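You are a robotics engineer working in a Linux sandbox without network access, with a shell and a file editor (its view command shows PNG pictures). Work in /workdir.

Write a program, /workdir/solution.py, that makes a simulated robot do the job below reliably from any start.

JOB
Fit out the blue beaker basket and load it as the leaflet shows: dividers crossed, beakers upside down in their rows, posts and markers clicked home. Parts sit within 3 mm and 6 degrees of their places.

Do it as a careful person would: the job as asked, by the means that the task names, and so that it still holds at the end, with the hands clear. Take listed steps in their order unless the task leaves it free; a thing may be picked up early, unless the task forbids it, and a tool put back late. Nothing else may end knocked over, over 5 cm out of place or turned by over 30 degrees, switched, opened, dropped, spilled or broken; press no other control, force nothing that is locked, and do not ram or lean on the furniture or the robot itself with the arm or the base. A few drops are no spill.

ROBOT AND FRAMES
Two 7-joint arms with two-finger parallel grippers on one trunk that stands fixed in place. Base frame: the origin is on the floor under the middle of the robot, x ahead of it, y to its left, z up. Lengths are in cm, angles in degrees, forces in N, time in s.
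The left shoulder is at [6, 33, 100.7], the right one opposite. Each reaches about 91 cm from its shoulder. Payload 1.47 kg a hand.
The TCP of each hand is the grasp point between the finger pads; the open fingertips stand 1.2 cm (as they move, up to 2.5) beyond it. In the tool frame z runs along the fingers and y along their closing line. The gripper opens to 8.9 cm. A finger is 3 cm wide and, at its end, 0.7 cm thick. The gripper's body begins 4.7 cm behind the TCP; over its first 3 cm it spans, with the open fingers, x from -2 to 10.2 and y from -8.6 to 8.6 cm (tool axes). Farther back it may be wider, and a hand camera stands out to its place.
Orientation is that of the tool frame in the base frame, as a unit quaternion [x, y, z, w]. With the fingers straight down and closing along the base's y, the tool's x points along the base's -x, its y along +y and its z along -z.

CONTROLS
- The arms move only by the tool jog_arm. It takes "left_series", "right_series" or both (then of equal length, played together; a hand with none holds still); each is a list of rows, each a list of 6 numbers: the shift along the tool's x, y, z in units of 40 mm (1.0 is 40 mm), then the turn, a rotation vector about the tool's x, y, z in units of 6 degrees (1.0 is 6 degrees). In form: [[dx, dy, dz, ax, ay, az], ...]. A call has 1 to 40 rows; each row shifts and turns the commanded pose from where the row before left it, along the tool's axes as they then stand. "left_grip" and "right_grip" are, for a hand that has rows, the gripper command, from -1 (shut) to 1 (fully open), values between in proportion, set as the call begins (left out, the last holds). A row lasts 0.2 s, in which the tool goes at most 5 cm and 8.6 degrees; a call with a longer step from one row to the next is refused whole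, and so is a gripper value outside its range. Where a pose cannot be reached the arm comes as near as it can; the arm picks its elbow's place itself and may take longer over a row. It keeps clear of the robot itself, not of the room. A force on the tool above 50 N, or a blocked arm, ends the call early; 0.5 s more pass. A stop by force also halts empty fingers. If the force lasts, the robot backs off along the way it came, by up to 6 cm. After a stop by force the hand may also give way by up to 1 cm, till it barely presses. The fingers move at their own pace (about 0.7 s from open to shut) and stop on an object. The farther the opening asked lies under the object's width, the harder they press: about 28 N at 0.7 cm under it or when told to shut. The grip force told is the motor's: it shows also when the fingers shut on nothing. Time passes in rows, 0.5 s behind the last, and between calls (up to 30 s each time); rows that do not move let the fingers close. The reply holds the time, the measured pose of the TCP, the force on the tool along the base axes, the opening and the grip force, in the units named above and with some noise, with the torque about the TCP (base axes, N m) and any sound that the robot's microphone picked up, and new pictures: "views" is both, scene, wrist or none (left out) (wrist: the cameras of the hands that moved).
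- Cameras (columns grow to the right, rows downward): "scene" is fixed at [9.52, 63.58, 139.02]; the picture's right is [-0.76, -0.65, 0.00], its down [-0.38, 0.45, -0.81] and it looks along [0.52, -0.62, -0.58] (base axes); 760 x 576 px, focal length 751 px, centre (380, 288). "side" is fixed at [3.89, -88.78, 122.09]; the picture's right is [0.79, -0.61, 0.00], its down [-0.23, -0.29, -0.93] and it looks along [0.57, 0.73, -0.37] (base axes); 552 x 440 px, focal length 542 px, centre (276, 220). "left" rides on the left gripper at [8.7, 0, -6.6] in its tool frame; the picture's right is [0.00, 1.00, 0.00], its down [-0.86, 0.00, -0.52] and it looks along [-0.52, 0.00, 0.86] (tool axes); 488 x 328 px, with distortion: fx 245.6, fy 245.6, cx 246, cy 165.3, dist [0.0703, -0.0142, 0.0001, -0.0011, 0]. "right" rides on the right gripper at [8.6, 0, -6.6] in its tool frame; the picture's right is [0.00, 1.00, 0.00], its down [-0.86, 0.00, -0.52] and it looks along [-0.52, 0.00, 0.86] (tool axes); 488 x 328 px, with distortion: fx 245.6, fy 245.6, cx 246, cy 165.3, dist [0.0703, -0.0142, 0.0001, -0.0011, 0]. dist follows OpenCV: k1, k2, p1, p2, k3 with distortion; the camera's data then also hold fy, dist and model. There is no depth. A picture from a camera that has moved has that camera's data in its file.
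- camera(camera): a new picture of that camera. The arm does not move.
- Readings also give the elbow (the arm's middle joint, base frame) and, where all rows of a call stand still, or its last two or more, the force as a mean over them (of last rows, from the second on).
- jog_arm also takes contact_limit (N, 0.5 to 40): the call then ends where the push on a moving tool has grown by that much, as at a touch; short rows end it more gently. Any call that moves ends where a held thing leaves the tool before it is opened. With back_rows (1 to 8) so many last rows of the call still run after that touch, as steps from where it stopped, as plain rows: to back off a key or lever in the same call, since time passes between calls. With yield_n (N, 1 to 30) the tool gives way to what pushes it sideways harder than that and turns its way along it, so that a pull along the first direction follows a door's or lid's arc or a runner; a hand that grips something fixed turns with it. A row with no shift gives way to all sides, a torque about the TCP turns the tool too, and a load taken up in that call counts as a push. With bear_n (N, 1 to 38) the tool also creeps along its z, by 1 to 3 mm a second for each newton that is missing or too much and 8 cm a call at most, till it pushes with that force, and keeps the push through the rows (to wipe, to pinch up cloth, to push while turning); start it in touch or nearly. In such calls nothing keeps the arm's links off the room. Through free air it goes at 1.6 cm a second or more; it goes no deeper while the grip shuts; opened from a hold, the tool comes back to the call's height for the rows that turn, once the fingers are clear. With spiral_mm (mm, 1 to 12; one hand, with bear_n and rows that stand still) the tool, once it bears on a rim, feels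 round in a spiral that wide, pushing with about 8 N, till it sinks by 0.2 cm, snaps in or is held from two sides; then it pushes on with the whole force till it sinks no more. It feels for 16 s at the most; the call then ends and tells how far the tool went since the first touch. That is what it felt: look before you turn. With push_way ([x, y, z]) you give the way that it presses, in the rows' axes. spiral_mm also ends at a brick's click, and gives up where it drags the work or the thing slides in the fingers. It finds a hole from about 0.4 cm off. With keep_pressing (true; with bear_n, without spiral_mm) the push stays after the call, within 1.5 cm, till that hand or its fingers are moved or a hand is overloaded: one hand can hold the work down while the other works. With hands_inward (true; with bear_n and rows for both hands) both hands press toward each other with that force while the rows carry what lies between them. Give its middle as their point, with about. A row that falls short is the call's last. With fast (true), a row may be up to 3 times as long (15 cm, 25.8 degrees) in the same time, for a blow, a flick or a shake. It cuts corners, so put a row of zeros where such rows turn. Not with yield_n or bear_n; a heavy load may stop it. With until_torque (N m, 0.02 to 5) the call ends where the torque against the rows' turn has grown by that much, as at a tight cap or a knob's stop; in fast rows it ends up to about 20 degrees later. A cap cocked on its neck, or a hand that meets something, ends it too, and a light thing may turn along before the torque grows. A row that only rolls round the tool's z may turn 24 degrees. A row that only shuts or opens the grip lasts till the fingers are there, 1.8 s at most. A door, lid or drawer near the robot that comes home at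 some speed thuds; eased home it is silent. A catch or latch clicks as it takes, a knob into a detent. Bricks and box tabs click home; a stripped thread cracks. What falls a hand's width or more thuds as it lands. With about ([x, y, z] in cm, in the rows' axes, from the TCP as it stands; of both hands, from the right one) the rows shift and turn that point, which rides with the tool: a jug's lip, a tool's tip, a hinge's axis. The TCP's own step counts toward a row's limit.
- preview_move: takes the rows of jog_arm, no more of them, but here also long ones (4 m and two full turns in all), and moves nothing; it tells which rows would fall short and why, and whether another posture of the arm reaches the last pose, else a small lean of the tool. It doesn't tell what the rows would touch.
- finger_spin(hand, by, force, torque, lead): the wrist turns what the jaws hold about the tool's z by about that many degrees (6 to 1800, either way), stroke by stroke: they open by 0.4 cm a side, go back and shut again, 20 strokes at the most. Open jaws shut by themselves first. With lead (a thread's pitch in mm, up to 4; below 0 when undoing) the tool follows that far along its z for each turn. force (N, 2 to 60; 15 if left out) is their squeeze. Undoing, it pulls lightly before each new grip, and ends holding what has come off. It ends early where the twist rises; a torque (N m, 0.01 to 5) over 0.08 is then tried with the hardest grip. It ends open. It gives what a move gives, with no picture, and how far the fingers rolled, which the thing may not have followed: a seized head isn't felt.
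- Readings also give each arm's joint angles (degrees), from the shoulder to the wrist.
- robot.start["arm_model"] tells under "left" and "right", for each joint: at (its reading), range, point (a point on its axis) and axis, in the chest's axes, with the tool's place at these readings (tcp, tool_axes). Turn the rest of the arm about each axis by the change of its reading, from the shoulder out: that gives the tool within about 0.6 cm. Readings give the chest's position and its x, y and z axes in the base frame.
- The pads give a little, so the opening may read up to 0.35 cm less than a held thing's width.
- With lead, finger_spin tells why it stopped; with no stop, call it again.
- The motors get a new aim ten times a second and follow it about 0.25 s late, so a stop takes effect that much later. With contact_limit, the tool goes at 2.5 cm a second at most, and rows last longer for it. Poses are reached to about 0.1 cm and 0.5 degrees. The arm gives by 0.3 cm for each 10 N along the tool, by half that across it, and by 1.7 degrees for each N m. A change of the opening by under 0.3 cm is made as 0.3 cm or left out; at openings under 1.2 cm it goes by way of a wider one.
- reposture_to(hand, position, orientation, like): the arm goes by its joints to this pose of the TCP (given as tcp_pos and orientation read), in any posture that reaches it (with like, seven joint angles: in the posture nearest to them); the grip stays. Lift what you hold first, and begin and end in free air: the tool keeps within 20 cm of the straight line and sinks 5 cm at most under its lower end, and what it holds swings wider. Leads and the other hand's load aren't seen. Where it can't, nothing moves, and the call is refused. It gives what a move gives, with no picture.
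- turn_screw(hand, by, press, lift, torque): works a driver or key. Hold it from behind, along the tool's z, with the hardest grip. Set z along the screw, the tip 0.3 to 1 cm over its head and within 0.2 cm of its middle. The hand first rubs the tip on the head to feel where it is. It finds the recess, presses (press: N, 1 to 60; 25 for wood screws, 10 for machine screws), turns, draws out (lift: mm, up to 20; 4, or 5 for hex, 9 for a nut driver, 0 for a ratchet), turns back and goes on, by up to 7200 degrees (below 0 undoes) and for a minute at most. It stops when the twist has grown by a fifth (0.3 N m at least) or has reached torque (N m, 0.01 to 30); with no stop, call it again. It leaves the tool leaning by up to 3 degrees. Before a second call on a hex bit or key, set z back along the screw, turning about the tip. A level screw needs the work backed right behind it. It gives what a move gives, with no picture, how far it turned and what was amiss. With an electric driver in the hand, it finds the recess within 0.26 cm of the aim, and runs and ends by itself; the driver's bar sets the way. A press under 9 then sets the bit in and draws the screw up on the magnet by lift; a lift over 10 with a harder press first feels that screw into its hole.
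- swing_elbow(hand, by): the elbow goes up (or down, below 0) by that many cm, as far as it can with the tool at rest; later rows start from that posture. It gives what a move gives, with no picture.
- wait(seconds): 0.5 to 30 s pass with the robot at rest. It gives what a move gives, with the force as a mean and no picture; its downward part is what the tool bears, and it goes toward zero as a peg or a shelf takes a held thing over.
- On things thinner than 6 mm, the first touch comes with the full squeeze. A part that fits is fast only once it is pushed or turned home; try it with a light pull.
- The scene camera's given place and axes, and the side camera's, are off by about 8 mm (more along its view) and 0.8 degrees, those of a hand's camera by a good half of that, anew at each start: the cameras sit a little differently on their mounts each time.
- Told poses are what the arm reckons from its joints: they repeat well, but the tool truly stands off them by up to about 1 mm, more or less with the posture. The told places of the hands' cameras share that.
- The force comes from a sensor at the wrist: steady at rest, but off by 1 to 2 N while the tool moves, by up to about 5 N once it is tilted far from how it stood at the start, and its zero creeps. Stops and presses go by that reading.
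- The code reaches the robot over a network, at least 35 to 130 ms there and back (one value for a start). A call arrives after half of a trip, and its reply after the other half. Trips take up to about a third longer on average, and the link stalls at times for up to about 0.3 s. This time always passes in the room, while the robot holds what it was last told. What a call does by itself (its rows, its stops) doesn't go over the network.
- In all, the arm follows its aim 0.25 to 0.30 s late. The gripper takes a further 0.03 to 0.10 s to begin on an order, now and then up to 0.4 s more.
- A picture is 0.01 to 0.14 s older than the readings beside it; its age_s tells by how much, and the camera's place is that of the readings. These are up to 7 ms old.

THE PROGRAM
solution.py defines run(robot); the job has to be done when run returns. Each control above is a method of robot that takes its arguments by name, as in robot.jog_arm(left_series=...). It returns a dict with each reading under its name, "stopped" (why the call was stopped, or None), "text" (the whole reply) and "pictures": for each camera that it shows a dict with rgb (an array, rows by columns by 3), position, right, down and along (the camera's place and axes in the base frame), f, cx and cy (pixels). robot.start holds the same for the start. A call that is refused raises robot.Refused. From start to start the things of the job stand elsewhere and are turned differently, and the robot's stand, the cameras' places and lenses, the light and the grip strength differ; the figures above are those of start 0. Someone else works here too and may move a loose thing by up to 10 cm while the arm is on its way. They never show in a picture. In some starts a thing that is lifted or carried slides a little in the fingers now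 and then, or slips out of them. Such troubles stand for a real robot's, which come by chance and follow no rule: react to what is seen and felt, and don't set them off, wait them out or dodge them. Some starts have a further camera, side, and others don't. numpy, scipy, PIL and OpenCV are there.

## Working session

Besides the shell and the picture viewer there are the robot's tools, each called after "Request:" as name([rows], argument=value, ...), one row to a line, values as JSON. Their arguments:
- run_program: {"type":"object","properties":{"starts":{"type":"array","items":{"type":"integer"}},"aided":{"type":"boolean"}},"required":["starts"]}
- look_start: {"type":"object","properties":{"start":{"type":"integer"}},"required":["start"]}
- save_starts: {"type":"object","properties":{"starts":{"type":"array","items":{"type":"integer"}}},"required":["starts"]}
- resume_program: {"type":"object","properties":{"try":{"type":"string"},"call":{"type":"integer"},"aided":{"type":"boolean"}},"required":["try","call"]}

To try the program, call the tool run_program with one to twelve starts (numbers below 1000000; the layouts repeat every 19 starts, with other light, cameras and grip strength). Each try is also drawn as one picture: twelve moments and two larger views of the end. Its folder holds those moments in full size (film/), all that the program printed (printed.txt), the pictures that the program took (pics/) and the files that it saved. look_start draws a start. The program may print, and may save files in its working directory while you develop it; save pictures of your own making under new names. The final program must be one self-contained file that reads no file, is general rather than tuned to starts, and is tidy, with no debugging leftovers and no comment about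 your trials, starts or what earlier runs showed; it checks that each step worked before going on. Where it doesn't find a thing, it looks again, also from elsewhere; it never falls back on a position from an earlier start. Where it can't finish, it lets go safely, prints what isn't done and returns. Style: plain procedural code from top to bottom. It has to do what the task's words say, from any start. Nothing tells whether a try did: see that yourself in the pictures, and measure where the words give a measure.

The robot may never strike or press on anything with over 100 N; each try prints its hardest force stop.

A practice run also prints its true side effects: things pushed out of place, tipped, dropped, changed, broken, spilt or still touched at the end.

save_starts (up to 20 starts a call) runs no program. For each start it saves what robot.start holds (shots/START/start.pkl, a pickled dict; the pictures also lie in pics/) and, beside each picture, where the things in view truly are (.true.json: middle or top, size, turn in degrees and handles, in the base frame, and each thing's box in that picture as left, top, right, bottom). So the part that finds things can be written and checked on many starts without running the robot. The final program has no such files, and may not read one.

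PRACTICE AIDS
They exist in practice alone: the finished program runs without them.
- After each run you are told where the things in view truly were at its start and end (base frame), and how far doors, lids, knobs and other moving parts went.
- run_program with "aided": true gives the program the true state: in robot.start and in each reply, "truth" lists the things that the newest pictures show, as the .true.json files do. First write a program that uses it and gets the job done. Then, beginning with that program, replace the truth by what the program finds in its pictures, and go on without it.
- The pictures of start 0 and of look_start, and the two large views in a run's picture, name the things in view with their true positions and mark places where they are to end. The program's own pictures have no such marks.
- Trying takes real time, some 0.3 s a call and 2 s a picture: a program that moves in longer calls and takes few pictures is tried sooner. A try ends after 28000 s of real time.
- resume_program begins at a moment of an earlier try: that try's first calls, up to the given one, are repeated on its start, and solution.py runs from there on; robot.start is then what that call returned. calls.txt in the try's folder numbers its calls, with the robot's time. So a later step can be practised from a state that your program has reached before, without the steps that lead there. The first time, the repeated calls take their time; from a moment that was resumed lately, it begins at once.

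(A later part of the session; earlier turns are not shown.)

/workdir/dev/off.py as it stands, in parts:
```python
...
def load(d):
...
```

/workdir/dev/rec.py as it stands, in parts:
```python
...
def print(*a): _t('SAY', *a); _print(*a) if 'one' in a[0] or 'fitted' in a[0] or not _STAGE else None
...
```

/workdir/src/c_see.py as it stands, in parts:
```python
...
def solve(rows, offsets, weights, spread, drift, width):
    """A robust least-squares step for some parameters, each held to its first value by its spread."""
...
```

```bash
cd /workdir; cat src/g_work.py
```

```text
# ---------------------------------------------------------------- taking and placing

def holds(job, hand):
    """Whether the fingers are as far apart as the held part is wide."""
    width = job["held"][hand]["grip"]["width"]
    return max(0.15, width - 0.65) < opening(job, hand) < width + 0.9


def close_on(job, hand, thing, grip):
    """Shut the fingers on a part, which centres itself between them. Tells whether they hold it."""
    miss = as_step(inverse(tool(job, hand)) @ thing["pose"] @ grip["pose"])
    set_fingers(job, hand, 0)
    thing["in hand"], thing["grip"] = nudge(miss * (1, 0, 1, 0, 1, 0)) @ inverse(grip["pose"]), grip
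    job["held"][hand] = thing
    return holds(job, hand)


def let_go(job, hand):
    """Open the fingers and draw them back."""
    thing, job["held"][hand] = job["held"][hand], None
    set_fingers(job, hand, thing["grip"]["open"])
    glide(job, hand, [backed(job["aim"][hand], 4.5)], 1.2)


def take(job, plan):
    """Check that a part is where it was seen, grip it and lift it. Tells what went wrong, or None."""
    hand, thing, grip = plan["hand"], plan["thing"], plan["grip"]
    fallen = "fallen" in thing
    thing["pose"] = thing["came from"] = plan["start"]
    vacate(job, thing)
    if thing["kind"] in DIVIDERS and hand == "right" and not fallen:
        stand_by(job, "left", thing["kind"])
    else:
        park(job, other(hand))
    set_fingers(job, hand, grip["open"])
    job["failed"].append(thing["pose"] @ grip["pose"])
    trouble = travel(job, hand, backed(thing["pose"] @ grip["pose"], APPROACH))
    if trouble:
        return trouble
    before, picture = position(thing), snap(job, hand)
    spread = (0.3, 0.3, 0.06, 1.0, 1.0, 1.0) if fallen else (0.3, 0.3, 0, 0, 0, 1.0 if thing["kind"] in DIVIDERS else 0)
    if len(outline(thing, picture, job["things"])[0]) > 20:
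        match = fit(thing, [picture], job["things"], spread, (8, 5, 3, 2))
        if match < (0.25 if fallen else 0.4) or np.linalg.norm(position(thing) - before) > 0.6:
            return "not where it was seen"
    pose = thing["pose"] @ grip["pose"]
    touched = glide(job, hand, [backed(pose, 4.0), backed(pose, -0.15 if fallen else 0)], 0.4, contact_limit=4)
    if touched and np.linalg.norm(tool(job, hand)[:3, 3] - pose[:3, 3]) > (0.9 if fallen else 0.5):
        glide(job, hand, [backed(pose, APPROACH)], 1.2)
        return "the fingers met something"
    if close_on(job, hand, thing, grip):
        glide(job, hand, [raised(job["aim"][hand], 3.0)], 0.6)
    if not holds(job, hand):
        return "lost"
    if thing["kind"] in MARKERS and opening(job, hand) > grip["width"] + 0.14:
        return "askew in the fingers"
    job["failed"].pop()
    return None


def stand_by(job, hand, kind):
    """Bring a hand to where its camera sees both the basket and a part that hangs over it, a divider from its side."""
    yaw = 10 if kind == "white divider" else 50
    go_and_face(job, hand, job["basket"]["pose"][:3, 3] + (0, 0, 7), 38, -yaw if hand == "left" else yaw, 20)


def measure_in_hand(job, hand, pictures):
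    """Find how a part sits in the fingers, where it may have slid or swung, if the pictures show it well enough."""
    thing, frame = job["held"][hand], tool(job, hand) @ shift(z=1.2)
    spread = (0.3, 0.03, 0.5, 0.3, 4.0 if "fallen" in thing else 1.5, 0.3)
    others, tries = without(job["things"], thing), [dict(thing)]
    marks = [fit(tries[0], pictures, others, spread, (10, 6, 3, 2), frame)]
    if marks[0] < 0.5:
        slides = np.arange(-2, 2.1, 0.4)
        steps = [(x, 0, z, 0, angle, 0) for x in slides for z in slides for angle in range(-45, 46, 3)]
        tries.append({**thing, "pose": best_pose(thing, frame @ nudge(steps) @ inverse(frame) @ thing["pose"], pictures, others, 0.3)})
        marks.append(fit(tries[1], pictures, others, spread, (6, 4, 3, 2), frame) - 0.2)
    if max(marks) > 0.25:
        thing["pose"] = tries[np.argmax(marks)]["pose"]
        thing["in hand"] = inverse(tool(job, hand)) @ thing["pose"]


def look_before_placing(job, hand, from_both):
    """Measure the basket and the part that hangs over it, with the other hand's camera too if need be.
    Tells whether the basket was found."""
    pictures = [snap(job, hand)]
    found = follow_basket(job, pictures)
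    if from_both or not found:
        stand_by(job, other(hand), job["held"][hand]["kind"])
        side, basket = snap(job, other(hand)), dict(job["basket"])
        side["own"].append(hand_at(tool(job, hand), opening(job, hand)))
        pictures.append(side)
        if not found:
            found = find_basket_again(job, pictures)
        elif fit(basket, [side], without(job["things"], job["basket"]), [0.2] * 6) > 0.5:
            side["pose"] = job["basket"]["pose"] @ inverse(basket["pose"]) @ side["pose"]
    measure_in_hand(job, hand, pictures)
    return found


def carry(job, hand, pose):
    """Bring the held part to a pose. Tells what went wrong, or None."""
    trouble = travel(job, hand, pose @ inverse(job["held"][hand]["in hand"]))
    return trouble if holds(job, hand) else "lost"


def lead(job, hand, pose, step, limit):
    """Lead the held part straight to a pose, or until it touches. Tells why it stopped short, or None."""
    return glide(job, hand, [pose @ inverse(job["held"][hand]["in hand"])], step, contact_limit=limit)


def height_over(job, hand, goal):
    return job["held"][hand]["pose"][2, 3] - goal[2, 3]


def ease_off(job, hand):
    """Stop pressing down."""
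    if np.linalg.norm(force(job, hand)) > 4:
        glide(job, hand, [tool(job, hand)], 0.5)


def seat_beaker(job, hand, goal, attempt):
    """Stand a beaker on the basket's floor; do it over if the arm has come down a little to one side."""
    aim = goal
    for _ in range(3):
        if lead(job, hand, raised(aim, 0.8), 0.5, 4) or not lead(job, hand, raised(aim, -0.7), 0.2, 3):
            break
        miss = position(job["held"][hand])[:2] - goal[:2, 3]
        if np.linalg.norm(miss) < 0.09:
            break
        aim = shift(*-0.7 * miss) @ aim
    return height_over(job, hand, goal) < 0.6


def seat_divider(job, hand, goal, attempt):
    """A white divider has square corners and little play: one corner goes into its groove first and up to the wall."""
    rim, play = WALL_TOP - FLOOR, 0.45 if attempt % 3 else 0.2
    goal = goal @ shift(0, (0, 0, 0.12, -0.12)[attempt % 4])
    if job["held"][hand]["kind"] == "white divider":
        way = np.sign(goal[1, 0] * (goal[0, 3] - job["basket"]["pose"][0, 3]))
        corner = shift(12.03 * way)
        tilt = corner @ turn("y", 3 * way) @ inverse(corner)
        for rise in (rim + 0.8, rim - 0.7):
            if lead(job, hand, goal @ shift(-play * way, 0, rise) @ tilt, 0.4, 4):
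                return False
        lead(job, hand, goal @ shift(play * way, 0, rim - 0.7) @ tilt, 0.1, 4)
        goal = goal @ shift((play - 0.1) * way)
        if lead(job, hand, raised(goal, rim - 0.7), 0.15, 4):
            return False
    if not lead(job, hand, raised(goal, 0.8), 0.3, 7):
        lead(job, hand, raised(goal, -0.5), 0.15, 5)
    return height_over(job, hand, goal) < 0.35


def click_home(job, hand, goal, attempt):
    """Set a post into its socket or a marker onto its stud, feeling for it if need be, and push until it snaps."""
    job["heard"], entered = "", 1.8 if job["held"][hand]["kind"] == "post" else 0.95
    lead(job, hand, raised(goal, 0.3), 0.25, 10)
    if height_over(job, hand, goal) > entered and attempt > 1:
        jog(job, hand, [[0.0] * 6] * 3, bear_n=10, spiral_mm=4, push_way=(-tool(job, hand)[2, :3]).tolist())
        job["aim"][hand] = tool(job, hand)
    for _ in range(7):
        if "snap" in job["heard"] or not -0.9 < height_over(job, hand, goal) < entered or force(job, hand)[2] > 28:
            break
        glide(job, hand, [raised(job["aim"][hand], -0.45)], 0.15)
    return "snap" in job["heard"]


def press_home(job, hand, thing):
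    """Where the grip is too weak for the snap, let go and push on the part's top with the shut fingers."""
    let_go(job, hand)
    set_fingers(job, hand, 0)
    top = shift(*apply(thing["pose"], (0, 0, HEIGHT[thing["kind"]]))) @ pointing(heading(job["aim"][hand]), 0)
    if not glide(job, hand, [raised(top, fingertips(0) + 2.5)], 1.0):
        glide(job, hand, [raised(top, fingertips(0) - 3.0)], 0.2, contact_limit=35)
    glide(job, hand, [raised(job["aim"][hand], 4.0)], 1.2)
    return "snap" in job["heard"]


def put(job, hand, place, twist):
    """Take the held part to its place, turned about its axis by `twist`, and seat it. Tells what went wrong, or None."""
    thing = job["held"][hand]
    seat = {"divider": seat_divider, "beaker": seat_beaker}.get(family(thing["kind"]), click_home)
    trouble = None
    for attempt in range(6):
        above = raised(goal_of(job, place) @ twist, HOVER[family(thing["kind"])])
        if trouble == "not seated":
            glide(job, hand, [above @ inverse(thing["in hand"])], 0.8)
        trouble = carry(job, hand, above)
        if trouble:
            return trouble
        found = look_before_placing(job, hand, thing["kind"] in DIVIDERS or attempt > 1)
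        if not (found and holds(job, hand)):
            return "lost" if found else "basket not found"
        goal = goal_of(job, place) @ twist
        if clearances([goal @ inverse(thing["in hand"])], hand_skin(thing["grip"]["width"]), without(job["things"], thing))[0] < -0.3:
            return "askew in the fingers"
        if np.linalg.norm(position(thing)[:2] - goal[:2, 3]) > 1.0 or lean(thing["pose"]) > 6:
            continue
        seated = seat(job, hand, goal, attempt)
        ease_off(job, hand)
        if not holds(job, hand):
            return "lost"
        if seated:
            let_go(job, hand)
            return finish(job, hand, thing, place)
        if seat is click_home and height_over(job, hand, goal) < 0.3:
            thing["pose"] = goal
            return finish(job, hand, thing, place) if press_home(job, hand, thing) else "no click"
        trouble = "not seated"
    return trouble or "basket keeps moving"


def finish(job, hand, thing, place):
    """Enter a seated part as being in its place; a beaker only if a picture shows it well within the limits there."""
    thing.pop("fallen", None)
    if thing["kind"] not in BEAKERS:
        thing["pose"], place["thing"] = goal_of(job, place), thing
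        return None
    picture = snap(job, hand)
    follow_basket(job, [picture])
    thing["pose"] = shift(*position(thing)[:2], goal_of(job, place)[2, 3])
    if fit(thing, [picture], job["things"], (0.3, 0.3, 0, 0, 0, 0), (6, 4, 2, 2)) < 0.35:
        return "not standing in its cell"
    check_beakers(job)
    return None


def set_down(job, hand, pose):
    """Lower the held part at a pose until it touches, and let it go. Tells what went wrong, or None."""
    thing = job["held"][hand]
    trouble = carry(job, hand, raised(pose, 3.0))
    if trouble:
        return trouble
    measure_in_hand(job, hand, [snap(job, hand)])
    lead(job, hand, raised(pose, -1.0), 0.2, 3)
    let_go(job, hand)
    if lean(pose) > 1 or np.linalg.norm(thing["pose"][:3, 3] - pose[:3, 3]) > 0.7:
        return "laid down"
    thing["pose"] = shift(*position(thing)[:2], pose[2, 3])
    thing.pop("fallen", None)
    return None


def give_up_hold(job, hand):
    """Free a hand after trouble: put what it holds back where it came from, or else down where it is."""
    thing = job["held"][hand]
    if holds(job, hand):
        glide(job, hand, [raised(job["aim"][hand], 3.0)], 0.8)
        carry(job, hand, raised(thing["came from"], 3.0))
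    if holds(job, hand):
        drop = apply(thing["pose"], part_skin(thing["kind"]))[:, 2].min() - job["level"]
        lead(job, hand, raised(thing["pose"], -drop - 0.5), 0.3, 3)
    let_go(job, hand)


def hand_over(job, giver, finishing):
    """Pass the held part to the other hand. Tells what went wrong, or None."""
    taker, thing = other(giver), job["held"][giver]
    held = inverse(thing["in hand"])
    passed = next(filter(None, (plan_pass(job, giver, thing, held, thing["grip"]["open"], finishing, twice) for twice in (False, True))), None)
    if passed is None:
        return "no way to pass it on"
    grip = passed[1]
    set_fingers(job, taker, grip["open"])
    trouble = "no place to meet"
    for pose in itertools.islice(meetings(job, thing, {giver: held, taker: grip["pose"]}), 0, 40, 8):
        park(job, taker)
        trouble = carry(job, giver, pose) or travel(job, taker, pose @ grip["pose"] @ shift(z=-APPROACH - 1))
        if trouble in (None, "lost"):
            break
    if trouble:
        return trouble
    pictures = [snap(job, hand) for hand in HANDS]
    for picture, hand in zip(pictures, HANDS[::-1]):
        picture["own"].append(hand_at(tool(job, hand), opening(job, hand)))
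    if not holds(job, giver):
        return "lost"
    measure_in_hand(job, giver, pictures)
    pose = thing["pose"] @ grip["pose"]
    if glide(job, taker, [pose @ shift(z=-5), pose], 0.5, contact_limit=4) or not close_on(job, taker, dict(thing), grip):
        job["held"][taker] = None
        set_fingers(job, taker, grip["open"])
        glide(job, taker, [pose @ shift(z=-APPROACH)], 1.2)
        return "the other hand missed it"
    job["held"][giver] = None
    set_fingers(job, giver, thing["grip"]["open"])
    thing.update(job["held"][taker])
    job["held"][taker] = thing
    glide(job, giver, [job["aim"][giver] @ shift(z=-APPROACH)], 1.2)
    park(job, giver)
    return None if holds(job, taker) else "lost"


def relay(job, plan, place):
    """Pick a part up, pass it from hand to hand until one can place it, and place it. Tells what went wrong, or None."""
    hand, thing = plan["hand"], plan["thing"]
    trouble = take(job, plan)
    for _ in range(3):
        trouble = trouble or hand_over(job, hand, plan["finishing"])
        if trouble:
            return trouble
        hand, goal = other(hand), goal_of(job, place)
        ends, costs, _ = stances(job, hand, thing, [goal], thing["grip"], without(job["things"], thing))
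        if thing["grip"]["placing"] and len(ends):
            return put(job, hand, place, inverse(goal) @ ends[costs.argmin()])
    return "no grip to place it with"


def move(job, plan):
    return take(job, plan) or set_down(job, plan["hand"], plan["end"])


def in_the_way(job, place):
    """The loose parts that take up room in a place or over it."""
    points = apply(goal_of(job, place), part_skin(place["kind"]))
    points = np.concatenate([points + (0, 0, rise) for rise in (0, 3, 6)])
    return [thing for thing in loose(job) if gaps(points, [thing]).min() < 0.3]


def neighbours(job, thing):
    """The beakers and loose markers that stand close around a part, the nearest first."""
    movable = [near for near in without(job["things"], thing) if near["kind"] in BEAKERS]
    movable += [near for near in without(loose(job), thing) if near["kind"] in MARKERS]
    distances = [gaps(apply(thing["pose"], part_skin(thing["kind"])), [near], 6.0).min() for near in movable]
    return [movable[k] for k in np.argsort(distances) if distances[k] < 5]


def hemmed_in(job):
    """A way to move a marker aside that the hands could no longer get at once the posts are in, or None."""
    later = without(job["things"], *loose(job, "post"))
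    later += [new_thing("post", goal_of(job, place)) for place in job["places"] if place["kind"] == "post"]
    for place in job["places"]:
        for marker in loose(job, place["kind"]) if place["kind"] in MARKERS else ():
            if "fallen" not in marker and not plan_move(job, [marker], [goal_of(job, place)], later):
                plan = plan_aside(job, marker, goal_of(job, place), later)
                if plan:
                    return plan
    return None


def work_on(job, place):
    """One step toward filling a place. Gives the part that it dealt with, and what went wrong or None."""
    job["stances"] = {}
    blockers, choices, goal = in_the_way(job, place), loose(job, place["kind"]), goal_of(job, place)
    plan = hemmed_in(job) if place["kind"] == "post" and len(choices) == 4 and place["tries"] < 3 else None
    if plan:
        return plan["thing"], move(job, plan)
    for blocker in blockers:
        if blocker["kind"] != place["kind"] or len(blockers) > 1:
            plan = plan_aside(job, blocker) or plan_laying(job, blocker)
            if plan:
                return blocker, move(job, plan)
    fallen = [thing for thing in choices if "fallen" in thing]
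    choices = [thing for thing in blockers if thing["kind"] == place["kind"]][:1] or fallen[:1] or choices
    if not choices:
        place["tries"] += 2
        return None, "not found"
    plan = plan_move(job, choices, [goal], job["things"], ("right",)) if place["kind"] in DIVIDERS else None
    plan = plan or plan_move(job, choices, [goal], job["things"])
    if plan and (plan["cost"] < 7 or "fallen" not in plan["thing"]):
        return plan["thing"], take(job, plan) or put(job, plan["hand"], place, inverse(goal) @ plan["end"])
    return rescue(job, choices[0], place, plan)


def rescue(job, thing, place, direct):
    """One step for a part that no hand can well take straight to its place. Gives the same as work_on."""
    goal = goal_of(job, place)
    plan = plan_aside(job, thing, goal)
    if plan:
        return thing, move(job, plan)
    plan = plan_relay(job, thing, goal) if thing["kind"] not in MARKERS else None
    if plan:
        return thing, relay(job, plan, place)
    if direct:
        return thing, take(job, direct) or put(job, direct["hand"], place, inverse(goal) @ direct["end"])
    plan = plan_laying(job, thing)
    plan = plan or next(filter(None, (plan_aside(job, neighbour) for neighbour in neighbours(job, thing))), None)
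    if plan:
        return plan["thing"], move(job, plan)
    return thing, "out of reach"


def recover(job, thing, tries):
    """After trouble with a part: free the hands, and find out how things stand."""
    for hand in HANDS:
        if job["held"][hand] is not None:
            give_up_hold(job, hand)
    if thing is not None:
        forget(job, thing)
    look_again(job, job["centre"] if thing is None else position(thing), 20 * (tries % 3))


def fill_places(job):
    """Work on the first open place until it is filled or has been tried too often, and so on."""
    while True:
        place = next((place for place in job["places"] if place["thing"] is None and place["tries"] < MOST_TRIES), None)
        if place is None:
            return
        while place["thing"] is None and place["tries"] < MOST_TRIES:
            place["tries"] += 1
            try:
                thing, trouble = work_on(job, place)
            except job["robot"].Refused as refusal:
                thing, trouble = None, str(refusal)
            if trouble:
                print(f"{place['kind']}: {trouble}")
                recover(job, thing, place["tries"])


def run(robot):
    job = {"robot": robot, "readings": dict(robot.start), "heard": "", "balance": {}, "things": [], "failed": [],
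           "held": dict.fromkeys(HANDS), "places": places(), "last seen": {}, "chance": np.random.default_rng(0)}
    job["aim"] = {hand: tool(job, hand) for hand in HANDS}
    job["mount"] = {hand: inverse(tool(job, hand)) @ told_pose(robot.start["pictures"][hand]) for hand in HANDS}
    job["shoulder"] = {hand: np.add(robot.start["chest position"], robot.start["arm_model"][hand]["point"][1]) for hand in HANDS}
    if survey(job):
        for _ in range(3):
            fill_places(job)
            pictures = look_about(job, OVERVIEWS)
            follow_basket(job, pictures)
            check_known(job, pictures)
            check_beakers(job)
            if all(place["thing"] is not None or place["tries"] >= MOST_TRIES for place in job["places"]):
                break
    for hand in HANDS:
        park(job, hand)
    undone = [place["kind"] for place in job["places"] if place["thing"] is None]
    print("Not done: " + ", ".join(undone) if undone else "The basket is fitted out and loaded.")
```

```bash
cd /workdir; cat dev/ed.py dev/mk.sh dev/tr.sh dev/rec.py; cat dev/u11.py; cat dev/off2.py; ls; ls tries 2>/dev/null | tail -30
```

```text
def sub(f, a, b, n=1):
    f={'a':'src/a_head.py','b':'src/b_move.py','c':'src/c_see.py','d':'src/d_find.py','e':'src/e_plan.py','f':'src/f_look.py','g':'src/g_work.py','r':'dev/rec.py'}.get(f,f)
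    s=open(f).read(); assert s.count(a)==n, (f, a, s.count(a)); open(f,'w').write(s.replace(a,b))
def between(f, a, b, new):
    f={'a':'src/a_head.py','b':'src/b_move.py','c':'src/c_see.py','d':'src/d_find.py','e':'src/e_plan.py','f':'src/f_look.py','g':'src/g_work.py','r':'dev/rec.py'}.get(f,f)
    s=open(f).read(); assert s.count(a)==1, (f,a,s.count(a)); i=s.index(a); j=s.index(b,i+1) if b else len(s); open(f,'w').write(s[:i]+new+s[j:])
#!/bin/bash
# mk.sh [stage dict] [most dict] [seed] [limit] [resume (run, call)]
cd /workdir; cat src/*.py dev/rec.py > solution.py
echo "_STAGE = ${1:-dict()}; _MOST = ${2:-dict()}; _SEED = ${3:-0}; _LIMIT = ${4:-2300}; _RESUME = ${5:-None}" >> solution.py
python -c "import ast;ast.parse(open('solution.py').read())" && python -m pyflakes solution.py 2>/dev/null; wc -l solution.py
#!/bin/bash
# tr.sh run [from [to]] : compact trace
sed 's/  */ /g; s/\[ /[/g; s/ \]/]/g; s/look_before_placing/lbp/g; s/follow_basket //; s/\b0\.\([0-9]\)/.\1/g' /workdir/runs/$1/trace.txt | awk -v a=${2:-0} -v b=${3:-99999} '{n=substr($1,2)+0; if(n>=a && n<=b) print}' | cut -c1-200


# ---- development wrapper
import pickle as _pickle, time as _time, sys as _sys, traceback as _tb
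np.set_printoptions(suppress=True, linewidth=250, precision=2)
_LOG = []; _S = {'n': 0, 'job': None, 'truth': None, 'clock': 0, 'all': {}}; _SNAPS = []
_TR = open('trace.txt', 'w'); _print = print
def _t(*a): _print('[%d %.0fs]' % (_S['n'], _S['clock']), *a, file=_TR, flush=True)
def print(*a): _t('SAY', *a); _print(*a) if 'one' in a[0] or 'fitted' in a[0] or not _STAGE else None
class _Rec:
    def __init__(self, robot):
        self._r = robot; self.start = robot.start; self.Refused = robot.Refused
    def __getattr__(self, name):
        fn = getattr(self._r, name)
        def call(**kw):
            try:
                r = fn(**kw)
            except self.Refused as e:
                _t('   REFUSED', name, e); raise
            _S['n'] += 1
            _S['clock'] = r.get('clock', _S['clock'])
            if r.get('pictures'): _S['truth'] = r.get('truth')
            _LOG.append((name, kw, {k: v for k, v in r.items() if k != 'pictures'}))
            odd = {k: v for k, v in r.items() if v is not None and not k.startswith(('left_', 'right_', 'chest', 'pictures', 'truth', 'text', 'right joints', 'left joints', 'clock', 'every row', 'stopped in', 'taken', 'stops so far'))}
            if 'as much as was asked' in str(odd.get('stopped')): odd.pop('stopped')
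            if 'stopped' in odd: odd['stopped'] = odd['stopped'].split('hand): ')[-1].split('; the commanded')[0]
            if odd: _t('   !', name, {k: str(v)[:170] for k, v in odd.items()})
            if _time.time() - _S['w'] > _LIMIT: raise TimeoutError
            return r
        return call
def _wrap(name, after, before=None):
    fn = globals()[name]
    def w(*a, **k):
        pre = before(*a, **k) if before else None
        r = fn(*a, **k); after(r, pre, _sys._getframe(1).f_code.co_name, *a, **k); return r
    globals()[name] = w
def _truths():
    seen = []
    for e in _SNAPS[:-9:-1]:
        seen += e['truth'] or []
        if e['who'] != 'look_about': break
    return seen
def _true(thing):
    k = {'basket': 'beaker basket', 'post': 'stacking post'}.get(thing['kind'], thing['kind'])
    c = [t for t in _truths() if t['name'] == k]
    if not c: return ''
    m = apply(thing['pose'], (-0.35, 0, 2.2) if k == 'beaker basket' else (0, 0, HEIGHT[thing['kind']] / 2))
    t = min(c, key=lambda t: np.linalg.norm(m - t['centre']))
    return 'T %s tilt %s/%.0f' % (m - t['centre'], t['tilt'], 180 - lean(thing['pose']) if 'beaker' in thing['kind'] else lean(thing['pose'])) if np.linalg.norm(m - t['centre']) < 3.5 or k != 'stacking post' else ''
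def _fit(r, pre, who, thing, pictures, things, spread, reaches=None, frame=None):
    if who in ('basket_in', '<listcomp>', 'search_upright', 'find_scenery', 'search_fallen', 'measure_basket', 'seat_camera', 'look_before_placing', 'check_known', 'marker_mark'): _S['q'] = r; return
    f = shift(*apply(pre, middle(thing))) if frame is None else frame
    _t('  fit', who, thing['kind'], 'q %.2f' % r, as_step(inverse(f) @ thing['pose'] @ inverse(pre) @ f), _true(thing))
_wrap('fit', _fit, lambda thing, *a, **k: thing['pose'])
_wrap('body_likeness', lambda r, p, who, thing, *a: _t('  known', thing['kind'], 'q %.2f b %.2f' % (_S['q'], r), position(thing).round(1), _true(thing)) if who == 'check_known' else None)
_wrap('quality', lambda r, p, who, *a: _t('  rim %.2f' % r) if who == 'follow_basket' and r < 0.55 else None)
_wrap('calibrate', lambda r, *a: _t('calibrate', r[0][:3, 3], round(heading(r[0]), 2), 'mismatch %.1f' % r[1]))
_wrap('search_upright', lambda r, p, who, job, kind, pics, n, *a: _t('upright', kind, n, *[t['pose'][:3, 3].round(1) for t in r]))
def _fallen(r, p, who, job, kind, pics, near, radius):
    _t('fallen', kind, 'pics', [p_['index'] for p_ in pics], 'near', near.round(1), radius)
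    for m, t in r[:3]: _t('     %.2f' % m, position(t).round(1), t['pose'][:3, 2], _true(t))
_wrap('search_fallen', _fallen)
_wrap('slots_shown', lambda r, p, who, thing, *a: _t('  openings %.2f' % r, thing['pose'][:3, 2]))
_wrap('settle', lambda r, p, who, thing, *a: _t('  settled', position(thing), thing['pose'][:3, 2], _true(thing)))
_wrap('forget', lambda r, p, who, job, thing: _t(' FORGET', who, thing['kind'], position(thing).round(1)))
def _desc(r):
    g = r['grip']['pose']; s = r['start'] @ g; e = r.get('end', r['start']) @ g
    return '%s %s tilt %d->%d yaw %d->%d w %.1f cost %.1f(%.1f) from %s to %s' % (r['thing']['kind'], r['hand'], 180 - lean(s), 180 - lean(e), round(heading(s)), round(heading(e)), r['grip']['width'], r['cost'], r['grip']['cost'], position(r['thing']).round(1), r['end'][:3, 3].round(1) if 'end' in r else 'relay')
def _glide(r, p, who, job, hand, poses, *a, **k):
    e = as_step(tool(job, hand) @ inverse(poses[-1])); e[:3] = tool(job, hand)[:3, 3] - poses[-1][:3, 3]
    if r or np.abs(e[:3]).max() > 0.35 or who in ('lead', 'click_home'):
        _t('  glide', who, hand[0], k.get('contact_limit', ''), 'STOP' if r else '', 'err', e[:3], 'F', force(job, hand), 'w', opening(job, hand))
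_plain_glide = glide
def glide(job, hand, poses, step=3.0, **k):
    d = _S.get('drop')
    if d is not None and job['held'][hand] is not None and not k and step == 3.0:
        rows = rows_through(job['aim'][hand], poses, step, 7.0)
        if d < len(rows):
            if d > 0: jog(job, hand, rows[:d])
            w = opening(job, hand) + 1.5
            jog(job, hand, rows[d:d + 2], **{hand + '_grip': min(1, 2 * w / FULL_OPEN - 1)})
            set_fingers(job, hand, 0)
            job['aim'][hand] = tool(job, hand); _S['drop'] = None
            _t('STAGED DROP', job['held'][hand]['kind'], position(job['held'][hand]).round(1))
            return 'the held thing left the tool'
        _S['drop'] -= len(rows)
    return _plain_glide(job, hand, poses, step, **k)
_wrap('glide', _glide)
for _n in ('seat_beaker', 'seat_divider', 'click_home'):
    _wrap(_n, lambda r, p, who, job, hand, goal, n: _t(' SEAT', r, 'off', job['held'][hand]['pose'][:3, 3] - goal[:3, 3], 'F', force(job, hand), job['heard'].replace('None', '').split()[-2:]))
_wrap('travel', lambda r, p, who, job, hand, goal: _t('  travel', who, hand, r[-60:], goal[:3, 3]) if r else None)
_wrap('go_and_face', lambda r, p, who, job, hand, *a: _t('  NO VIEW', hand, a) if not r else None)
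_wrap('set_fingers', lambda r, p, who, job, hand, w: _t('  grip', hand[0], r, job['readings'][hand + '_grasp_force']) if w == 0 else None)
def _before_take(job, plan):
    _t('TAKE', _desc(plan)); k = plan['thing']['kind']; _S['drop'] = None
    n = _S['all'].get(family(k), 0)
    if _S['rng'].random() < _STAGE.get(family(k), 0) and n < _MOST.get(family(k), 2) and 'fallen' not in plan['thing']:
        _S['drop'] = int(_S['rng'].integers(0, 7 if k in MARKERS else 17)); _S['all'][family(k)] = n + 1
_wrap('take', lambda r, *a: _t(' TROUBLE take', r) if r else None, _before_take)
for _n in ('put', 'hand_over', 'set_down', 'press_home'):
    _wrap(_n, lambda r, p, who, *a, n=_n: _t(' TROUBLE' if r else ' done', n, r))
_wrap('plan_pass', lambda r, p, who, job, hand, thing, held, w, f, twice: _t(' PASS', twice, r and (round(r[0], 1), held[:3, 3], r[1]['pose'][:3, 3])) if who == '<genexpr>' else None)
def _snap(r, p, who, job, camera):
    _S['job'] = job; r['index'] = len(_SNAPS)
    _SNAPS.append({'n': _S['n'], 'who': who, 'camera': camera, 'truth': _S['truth'], 'picture': {k: (np.clip(v + .5, 0, 255).astype(np.uint8) if k == 'raw' else v) for k, v in r.items() if k not in ('rgb', 'own')},
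                   'width': {h: opening(job, h) for h in HANDS}, 'tools': {h: tool(job, h) for h in HANDS}, 'mount': dict(job['mount']), 'balance': dict(job['balance']),
                   'things': [(t['kind'], t['pose'], any(t is h for h in job['held'].values()), any(t is q['thing'] for q in job['places']), t.get('fallen')) for t in job['things'] if t['kind'] != 'blanket']})
    if who != 'look_about': _t('  pic', len(_SNAPS) - 1, camera, who)
_wrap('snap', _snap)
_wrap('look_about', lambda r, p, who, *a: _t('  pics', who, [q['index'] for q in r]))
def _judge():
    T = _truths(); B = [t for t in T if t['name'] == 'beaker basket']
    if not B: return
    B = shift(*B[0]['centre'][:2], B[0]['foot_top_z'][0]) @ turn('z', B[0]['yaw'] + 90) @ shift(0.35); out = []
    for p in places()[:17]:
        c = [t for t in T if t['name'] == p['kind'].replace('post', 'stacking post')]
        g = apply(B @ p['pose'], (0, 0, HEIGHT[p['kind']] / 2)); e = min([np.linalg.norm(g - t['centre']) for t in c] + [99])
        out.append('-' if e > 3 else '%d' % round(e * 10))
    _t('ERR mm', *out); _print('err mm', ''.join(o if len(o) == 1 else '(%s)' % o for o in out))
_JOBS = {}
def _keep(job, place):
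    slim = {k: v for k, v in job.items() if k not in ('robot', 'stances', 'readings')}
    shapes = [(t, t.pop('shape')) for t in job['things']]
    _JOBS[_S['n']] = _pickle.dumps(slim)
    for t, s in shapes: t['shape'] = s
    _t('WORK', place['kind'], place['tries'])
_wrap('work_on', lambda *a: None, _keep)
_plain_survey = survey
def survey(job):
    if not _RESUME: return _plain_survey(job)
    job.update(_pickle.loads(_S['old'][1][_RESUME[1]]))
    for t in job['things']: t['shape'] = SHAPES[t['kind']]
    return True
_run = run
def run(robot):
    t, _S['w'] = _time.process_time(), _time.time()
    rec = _Rec(robot)
    if _RESUME:
        _S['old'] = _pickle.load(open('/workdir/runs/%s/jobs.pkl' % _RESUME[0], 'rb')); _S['n'] = _RESUME[1]
        old_log = _pickle.load(open('/workdir/runs/%s/log.pkl' % _RESUME[0], 'rb'))[1][:_RESUME[1]]; _LOG.extend(old_log)
        rec.start = dict(_S['old'][0])
        for e in old_log: rec.start.update({k: v for k, v in e[2].items() if k != 'pictures'})
    _S['rng'] = np.random.default_rng(int(rec.start['pictures']['scene']['rgb'].sum()) + _SEED)
    try:
        _run(rec)
        _judge()
    except Exception:
        _t(_tb.format_exc()); _print(_tb.format_exc()[-400:])
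    finally:
        _print('cpu', round(_time.process_time() - t), 'real', round(_time.time() - _S['w']), 'pics', len(_SNAPS))
        _pickle.dump((rec.start, _LOG, _SNAPS), open('log.pkl', 'wb'))
        _pickle.dump((rec.start, _JOBS), open('jobs.pkl', 'wb'))
exec(open('dev/off2.py').read())
for d in sorted(glob.glob('runs/01[014]_*')):
    run=d[5:]; L=runlog(run); job,p=restore(L,11)
    pics=[picture_at(L,i,job) for i in range(11)]
    for kind in MARKERS:
        t=[t for t in job['things'] if t['kind']==kind][0]; o=without(job['things'],t)
        views=[p for p in pics if len(outline(t,p,o)[0])>30]
        t0=time.time()
        q=fit(t,views,o,(.3,.3,.3,0,0,0)); mu=marker_mark(t,t['pose'],views,o)
        ways=[(tip,yaw) for tip in (25,50,90) for yaw in range(0,360 if tip<90 else 180,30)]
        P=[shift(*position(t))@turn('z',y)@turn('y',tip)@shift(*-middle(t)) for tip,y in ways]
        m=np.array([marker_mark(t,x,views,o) for x in P]); k=m.argmax()
        tt={**t,'pose':P[k]}; q2=fit(tt,views,o,(.3,.3,.3,15,15,15),(3,2,2,2))
        print(run,int(run[9:])%19,kind[:3],len(views),'joint %.2f each %.2f | best other %.2f'%(q,mu,m[k]),ways[k],'free %.2f lean %.0f'%(q2,lean(tt['pose'])),position(tt),'t %.1f'%(time.time()-t0))
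exec(open('dev/off.py').read())
def runlog(run):
    return pickle.load(open(glob.glob('/workdir/runs/%s*'%run)[0]+'/log.pkl','rb'))
def restore(L,i):
    """job and picture as at snap i"""
    s,l,sn=L; e=sn[i]
    job={'readings':dict(s),'held':{h:None for h in HANDS},'balance':e['balance'],'mount':e['mount'],'heard':'','places':places(),'failed':[],'stances':{},'last seen':{},'chance':np.random.default_rng(0)}
    for n,k,r in l[:e['n']]: job['readings'].update(r)
    job['shoulder']={h:np.array(s["chest position"]) + s["arm_model"][h]["point"][1] for h in HANDS}
    job['aim']={h:tool(job,h) for h in HANDS}
    job['things']=[]
    for kind,pose,held,placed,*views in e['things']:
        t=new_thing(kind,pose); job['things'].append(t)
        if views and views[0] is not None: t['fallen']=True
        if kind=='basket': job['basket']=t; job['level']=pose[2,3]; job['centre']=pose[:3,3]
        if kind=='table': job['table']=t
        if placed: min([p for p in job['places'] if p['kind']==kind],key=lambda p:np.linalg.norm(goal_of(job,p)[:3,3]-pose[:3,3]))['thing']=t
        if held:
            h=min(HANDS,key=lambda h:np.linalg.norm(tool(job,h)[:3,3]-pose[:3,3])); job['held'][h]=t; t['in hand']=inverse(tool(job,h))@pose
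    return job,picture_at(L,i,job)
def picture_at(L,i,job):
    e=L[2][i]; p=dict(e['picture']); p['raw']=p['raw'].astype(np.float32)
    p['own']=[new_thing('fingers',p['tool'],finger_shape(round(e['width'][p['camera']],1)))] if 'tool' in p else []
    develop(job,p); p['truth']=e['truth']; return p
def at_call(L,n): return next(i for i,e in enumerate(L[2]) if e['n']>=n)
def stats(t,truth):
    k={'post':'stacking post'}.get(t['kind'],t['kind']); m=apply(t['pose'],(0,0,HEIGHT[t['kind']]/2))
    c=[x for x in truth if x['name']==k]
    if not c: return ''
    x=min(c,key=lambda x:np.linalg.norm(m-x['centre'])); return 'err %s lean %.0f/%s'%(m-x['centre'],lean(t['pose']),x['tilt'])
dev
old
pics
runs
shots
solution.py
src
start0
v
```

```bash
cd /workdir; ls shots | tr '\n' ' '; ls shots/3 shots/3/pics; ls runs | tr '\n' ' '; cat dev/sn.py dev/cr.py dev/ov.py; cat dev/off.py
```

```text
0 1 10 11 12 13 14 15 16 17 18 2 3 4 5 6 7 8 9 shots/3:
pics
start.pkl

shots/3/pics:
000_left.json
000_left.png
000_left.true.json
000_right.json
000_right.png
000_right.true.json
000_scene.json
000_scene.png
000_scene.true.json
000_side.json
000_side.png
000_side.true.json
002_start17 003_start0 004_start0 005_start11 005_start18 006_start1 006_start10 006_start12 006_start13 006_start16 006_start17 006_start5 006_start6 007_start13 008_start19 008_start20 008_start24 008_start30 008_start35 008_start37 009_start0 010_start19 010_start30 010_start35 010_start37 011_start30 011_start35 011_start40 011_start41 011_start45 011_start47 012_start47 013_start14 013_start18 013_start2 013_start3 013_start7 013_start9 014_start14 014_start18 014_start2 014_start3 014_start7 014_start9 import sys,pickle,glob,cv2,numpy as np
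# sn.py run "[idx]" cols scale
out=[]
for a in sys.argv[3:]:
    run,idx=a.split(':'); d=glob.glob('/workdir/runs/%s*'%run)[0]
    s,l,sn=pickle.load(open(d+'/log.pkl','rb'))
    for i in eval('['+idx+']'):
        im=cv2.resize(sn[i]['picture']['raw'][::-1,::-1,::-1],(int(488*float(sys.argv[2])),int(328*float(sys.argv[2]))),interpolation=cv2.INTER_CUBIC)
        cv2.putText(im,'%s %d c%d'%(run[9:],i,sn[i]['n']),(4,14),0,.45,(0,255,255),1); out.append(im)
c=int(sys.argv[1])
while len(out)%c: out.append(np.zeros_like(out[0]))
cv2.imwrite('/workdir/v/a.png',np.vstack([np.hstack(out[k:k+c]) for k in range(0,len(out),c)]))
# cr.py cols half scale kind run:idx,... : crops about a known thing
exec(open('dev/off2.py').read())
cols,half,S,kind=int(sys.argv[1]),int(sys.argv[2]),float(sys.argv[3]),sys.argv[4]
ims=[]
for a in sys.argv[5:]:
    run,idx=a.split(':'); L=runlog(run)
    for i in eval('['+idx+']'):
        job,p=restore(L,i)
        ts=[t for t in job['things'] if kind in t['kind']]
        t=min(ts,key=lambda t:np.linalg.norm(position(t)-p['pose'][:3,3]))
        u,v=px(p,position(t)[None])[0].round().astype(int)
        im=np.pad(np.clip(p['rgb'],0,255).astype(np.uint8),((200,200),(200,200),(0,0)))[200+v-half:200+v+half,200+u-half:200+u+half]
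        im=cv2.resize(im,None,fx=S,fy=S,interpolation=cv2.INTER_CUBIC)[::-1,::-1].copy()
        cv2.putText(im,'%s %d'%(run[9:],i),(4,14),0,.45,(0,255,255),1); ims.append(im[::-1,::-1])
show(ims,cols)
# ov.py cols half scale kind run:idx,... : overlays about a known thing, before and after the in-hand measurement
exec(open('dev/off2.py').read())
cols,half,S,kind=int(sys.argv[1]),int(sys.argv[2]),int(sys.argv[3]),sys.argv[4]
ims=[]
for a in sys.argv[5:]:
    run,idx=a.split(':'); L=runlog(run)
    for i in eval('['+idx+']'):
        job,p=restore(L,i)
        j=i
        while not any(kind in t['kind'] for t in job['things']): j+=1; job,_=restore(L,j)
        ts=[t for t in job['things'] if kind in t['kind']]
        t=min(ts,key=lambda t:np.linalg.norm(position(t)-p['pose'][:3,3]))
        u,v=(S*px(p,position(t)[None])[0]).round().astype(int)+1000
        im=np.pad(overlay(p,[t],job['things'],S),((1000,1000),(1000,1000),(0,0)))[v-half*S:v+half*S,u-half*S:u+half*S][::-1,::-1].copy()
        cv2.putText(im,'%s %d'%(run[9:],i),(4,14),0,.45,(0,255,255),1); ims.append(im[::-1,::-1])
show(ims,cols)
import sys,glob,pickle,time,os
os.chdir('/workdir')
for f in sorted(x[:-3] for x in os.listdir('src') if x.endswith('.py')): exec(compile(open(f'src/{f}.py').read(),f'src/{f}.py','exec'))
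np.set_printoptions(suppress=True,linewidth=200,precision=2)
RUNS=sorted(glob.glob('runs/00[56]_*'))
def load(d):
    s,l=pickle.load(open(d+'/log.pkl','rb'))
    job={'readings':dict(s),'things':[],'held':{h:None for h in HANDS},'balance':{},'heard':'','start':s}
    job['mount']={h:inverse(tool(job,h))@told_pose(s['pictures'][h]) for h in HANDS}
    job['shoulder']={h:np.array(s["chest position"]) + s["arm_model"][h]["point"][1] for h in HANDS}
    job['first']=[new_picture(job,c,p) for c,p in s['pictures'].items()]
    pics=[]
    for n,k,r in l:
        job['readings'].update(r)
        for c,p in (r.get('pictures') or {}).items():
            pics.append(new_picture(job,c,p)); pics[-1]['truth']=r.get('truth')
    return job,pics,s['truth']
def true_things(truth):
    out=[]
    for t in truth:
        k={'beaker basket':'basket','stacking post':'post'}.get(t['name'],t['name'])
        p=shift(t['centre'][0],t['centre'][1],t['foot_top_z'][0])@turn('z',t['yaw']+(90 if k=='basket' else 0))
        if k=='basket': p=p@shift(.35)
        out.append(new_thing(k,p))
    return out
def px(picture,X):
    flat=flatten(apply(inverse(picture['pose']),X)); k1,k2,p1,p2,k3=picture['dist']; x,y=flat.T; r=x*x+y*y; g=1+r*(k1+r*(k2+r*k3))
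    return np.c_[x*g+2*p1*x*y+p2*(r+2*x*x),y*g+p1*(r+2*y*y)+2*p2*x*y]*picture['focal']+picture['centre']
def overlay(picture,things,allthings=None,S=2,meas=True):
    im=cv2.resize(np.clip(picture['rgb'],0,255).astype(np.uint8),None,fx=S,fy=S,interpolation=cv2.INTER_CUBIC)
    for t in things:
        if t['kind']=='wall': continue
        if t['kind']=='fingers':
            P=outline(t,{**picture,'own':[]},[])[0]; g=np.ones(len(P)); off=0*g
        else: P,N,off,g=measure(t,picture,allthings or things,2)
        for (u,v),o,q in zip((px(picture,P)+.5)*S-.5,off,g):
            cv2.circle(im,(int(round(u)),int(round(v))),0 if S<3 else 1,(0,255,0) if q>.25 and abs(o)<1 else (255,255,0) if q>.25 else (255,0,255),-1)
    return im
def show(ims,cols,name='v/a.png',rot=True):
    ims=[np.ascontiguousarray(i[::-1,::-1,::-1] if rot else i[:,:,::-1]) for i in ims]
    while len(ims)%cols: ims.append(np.zeros_like(ims[0]))
    cv2.imwrite(name,np.vstack([np.hstack(ims[k:k+cols]) for k in range(0,len(ims),cols)]))
```

```bash
cd /workdir; python - <<'E'
import cv2,numpy as np,glob
ims=[]
for s in (0,3,9,10,13,16):
    for c in ('scene','side'):
        f='shots/%d/pics/000_%s.png'%(s,c)
        im=cv2.imread(f)
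        if im is None: im=np.zeros((330,420,3),np.uint8)
        im=cv2.resize(im,(420,330)); cv2.putText(im,'%d %s'%(s,c),(4,14),0,.5,(0,255,255),1); ims.append(im)
cv2.imwrite('v/a.png',np.vstack([np.hstack(ims[k:k+4]) for k in range(0,12,4)]))
E
grep -n "leant" -r runs/*/*.txt | head
```

```text
runs/014_start3/trace.txt:249:[352 570s]    ! jog_arm {'stopped': 'the arm was blocked', 'the left wrist leant on something, up to 25 N': ''}
```

View /workdir/v/a.png

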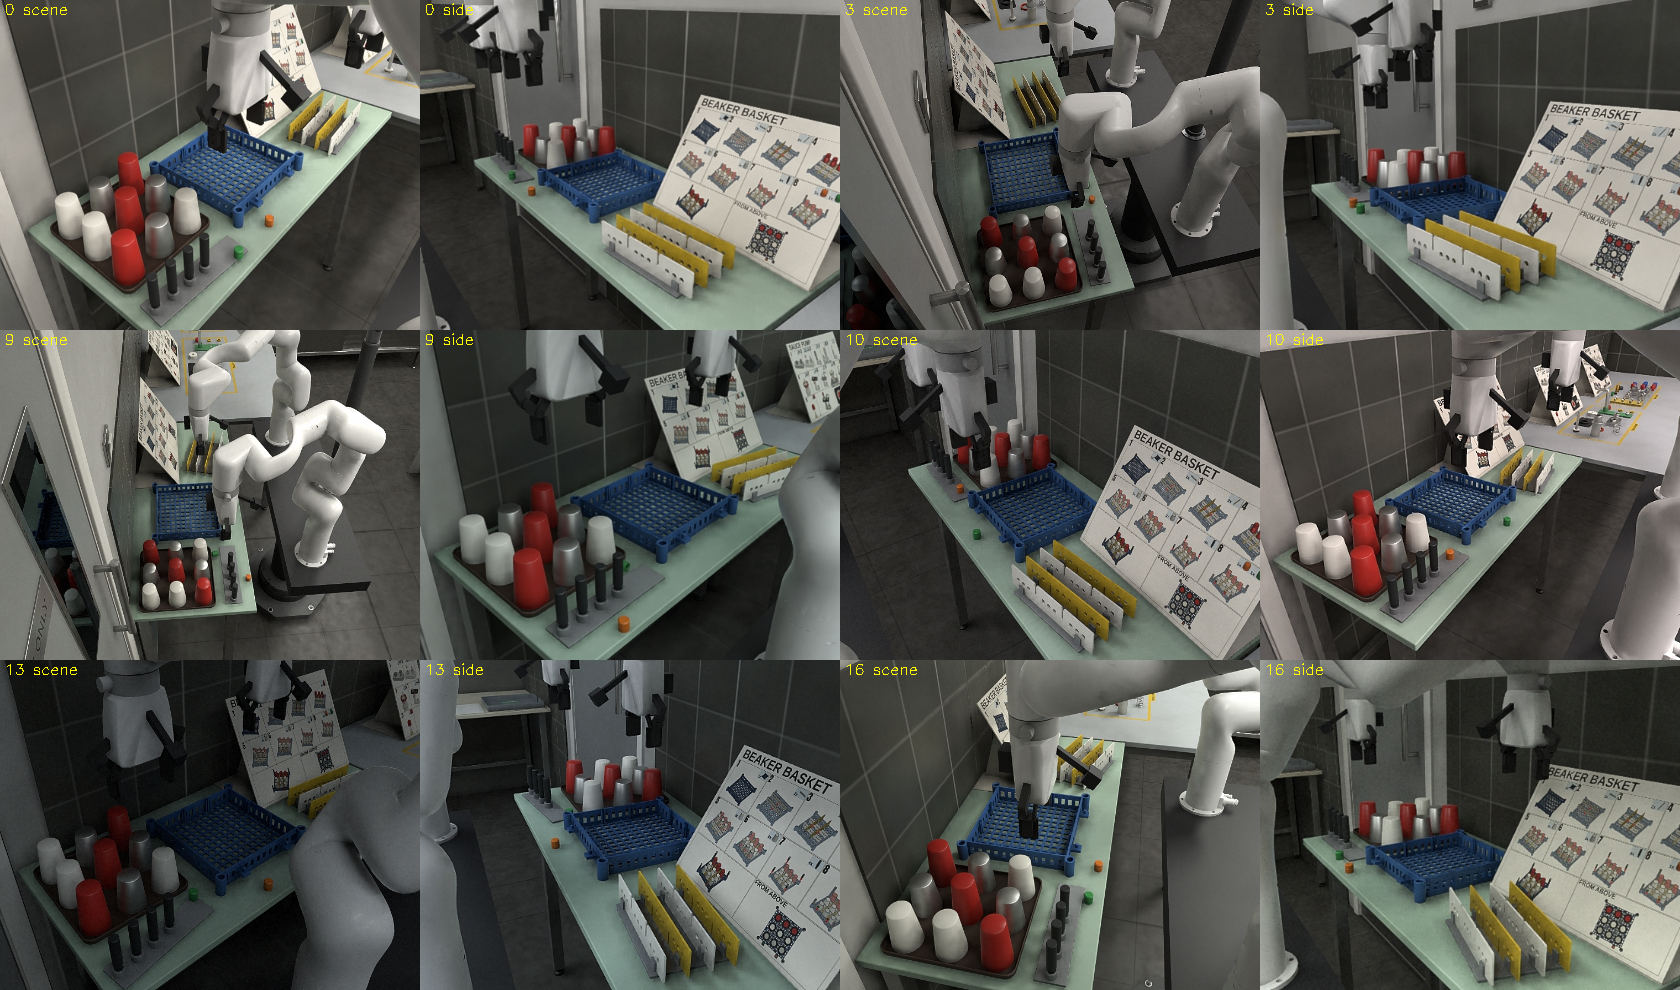

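```bash
cd /workdir; python - <<'E'
import cv2,numpy as np
a=cv2.imread('shots/9/pics/000_scene.png'); b=cv2.imread('shots/13/pics/000_side.png'); c=cv2.imread('shots/3/pics/000_scene.png')
print(a.shape,b.shape,c.shape)
def crop(im,x0,y0,x1,y1,S):
    o=cv2.resize((255*(im[y0:y1,x0:x1]/255.)**.7).astype(np.uint8),None,fx=S,fy=S,interpolation=cv2.INTER_CUBIC)
    for x in range((x0//20+1)*20,x1,20): cv2.putText(o,str(x),((x-x0)*S,10),0,.3,(0,255,255),1); cv2.line(o,((x-x0)*S,0),((x-x0)*S,6),(0,255,255))
    for y in range((y0//20+1)*20,y1,20): cv2.putText(o,str(y),(8,(y-y0)*S),0,.3,(0,255,255),1); cv2.line(o,(0,(y-y0)*S),(6,(y-y0)*S),(0,255,255))
    return o
H=a.shape[0]
cv2.imwrite('v/a.png',np.hstack([crop(a,100,H-220,300,H,2),crop(b,150,0,350,220,2),crop(c,100,c.shape[0]-220,300,c.shape[0],2)]))
E
```

```text
(576, 760, 3) (440, 552, 3) (576, 760, 3)
```

View /workdir/v/a.png

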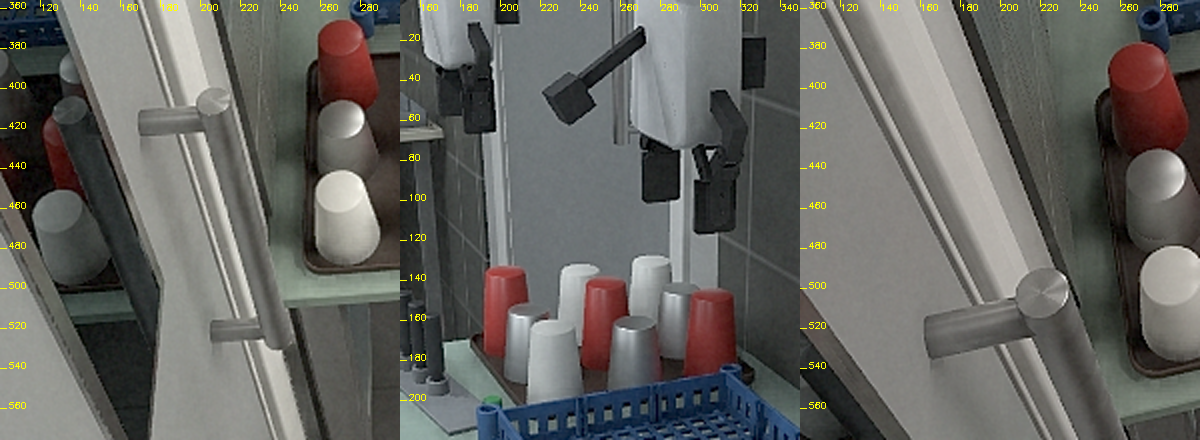

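```bash
cd /workdir; python - <<'E'
import json,numpy as np
def ray(s,c,u,v,basket):
    j=json.load(open('shots/%d/pics/000_%s.json'%(s,c)))
    d=np.array(j['along'])+np.array(j['right'])*(u-j['cx'])/j['f']+np.array(j['down'])*(v-j['cy'])/j['f']
    p=np.array(j['position'])-np.array([basket[0]-22+.35,basket[1]+44,74])
    return p,d/np.linalg.norm(d)
def tri(*R):
    A=sum(np.eye(3)-np.outer(d,d) for p,d in R); b=sum((np.eye(3)-np.outer(d,d))@p for p,d in R); x=np.linalg.solve(A,b)
    return x.round(1),[round(np.linalg.norm(np.cross(x-p,d)),2) for p,d in R]
print('top',tri(ray(9,'scene',207,406,(51.8,10)),ray(3,'scene',221,501,(51.8,5))))
print('bottom',tri(ray(9,'scene',240,527,(51.8,10)),ray(13,'side',261,72,(51.8,10))))
E
```

```text
top (array([40.4, 12.6, 53.5]), [np.float64(0.37), np.float64(0.37)])
bottom (array([41.3, 12.8, 18.9]), [np.float64(0.36), np.float64(0.36)])
```

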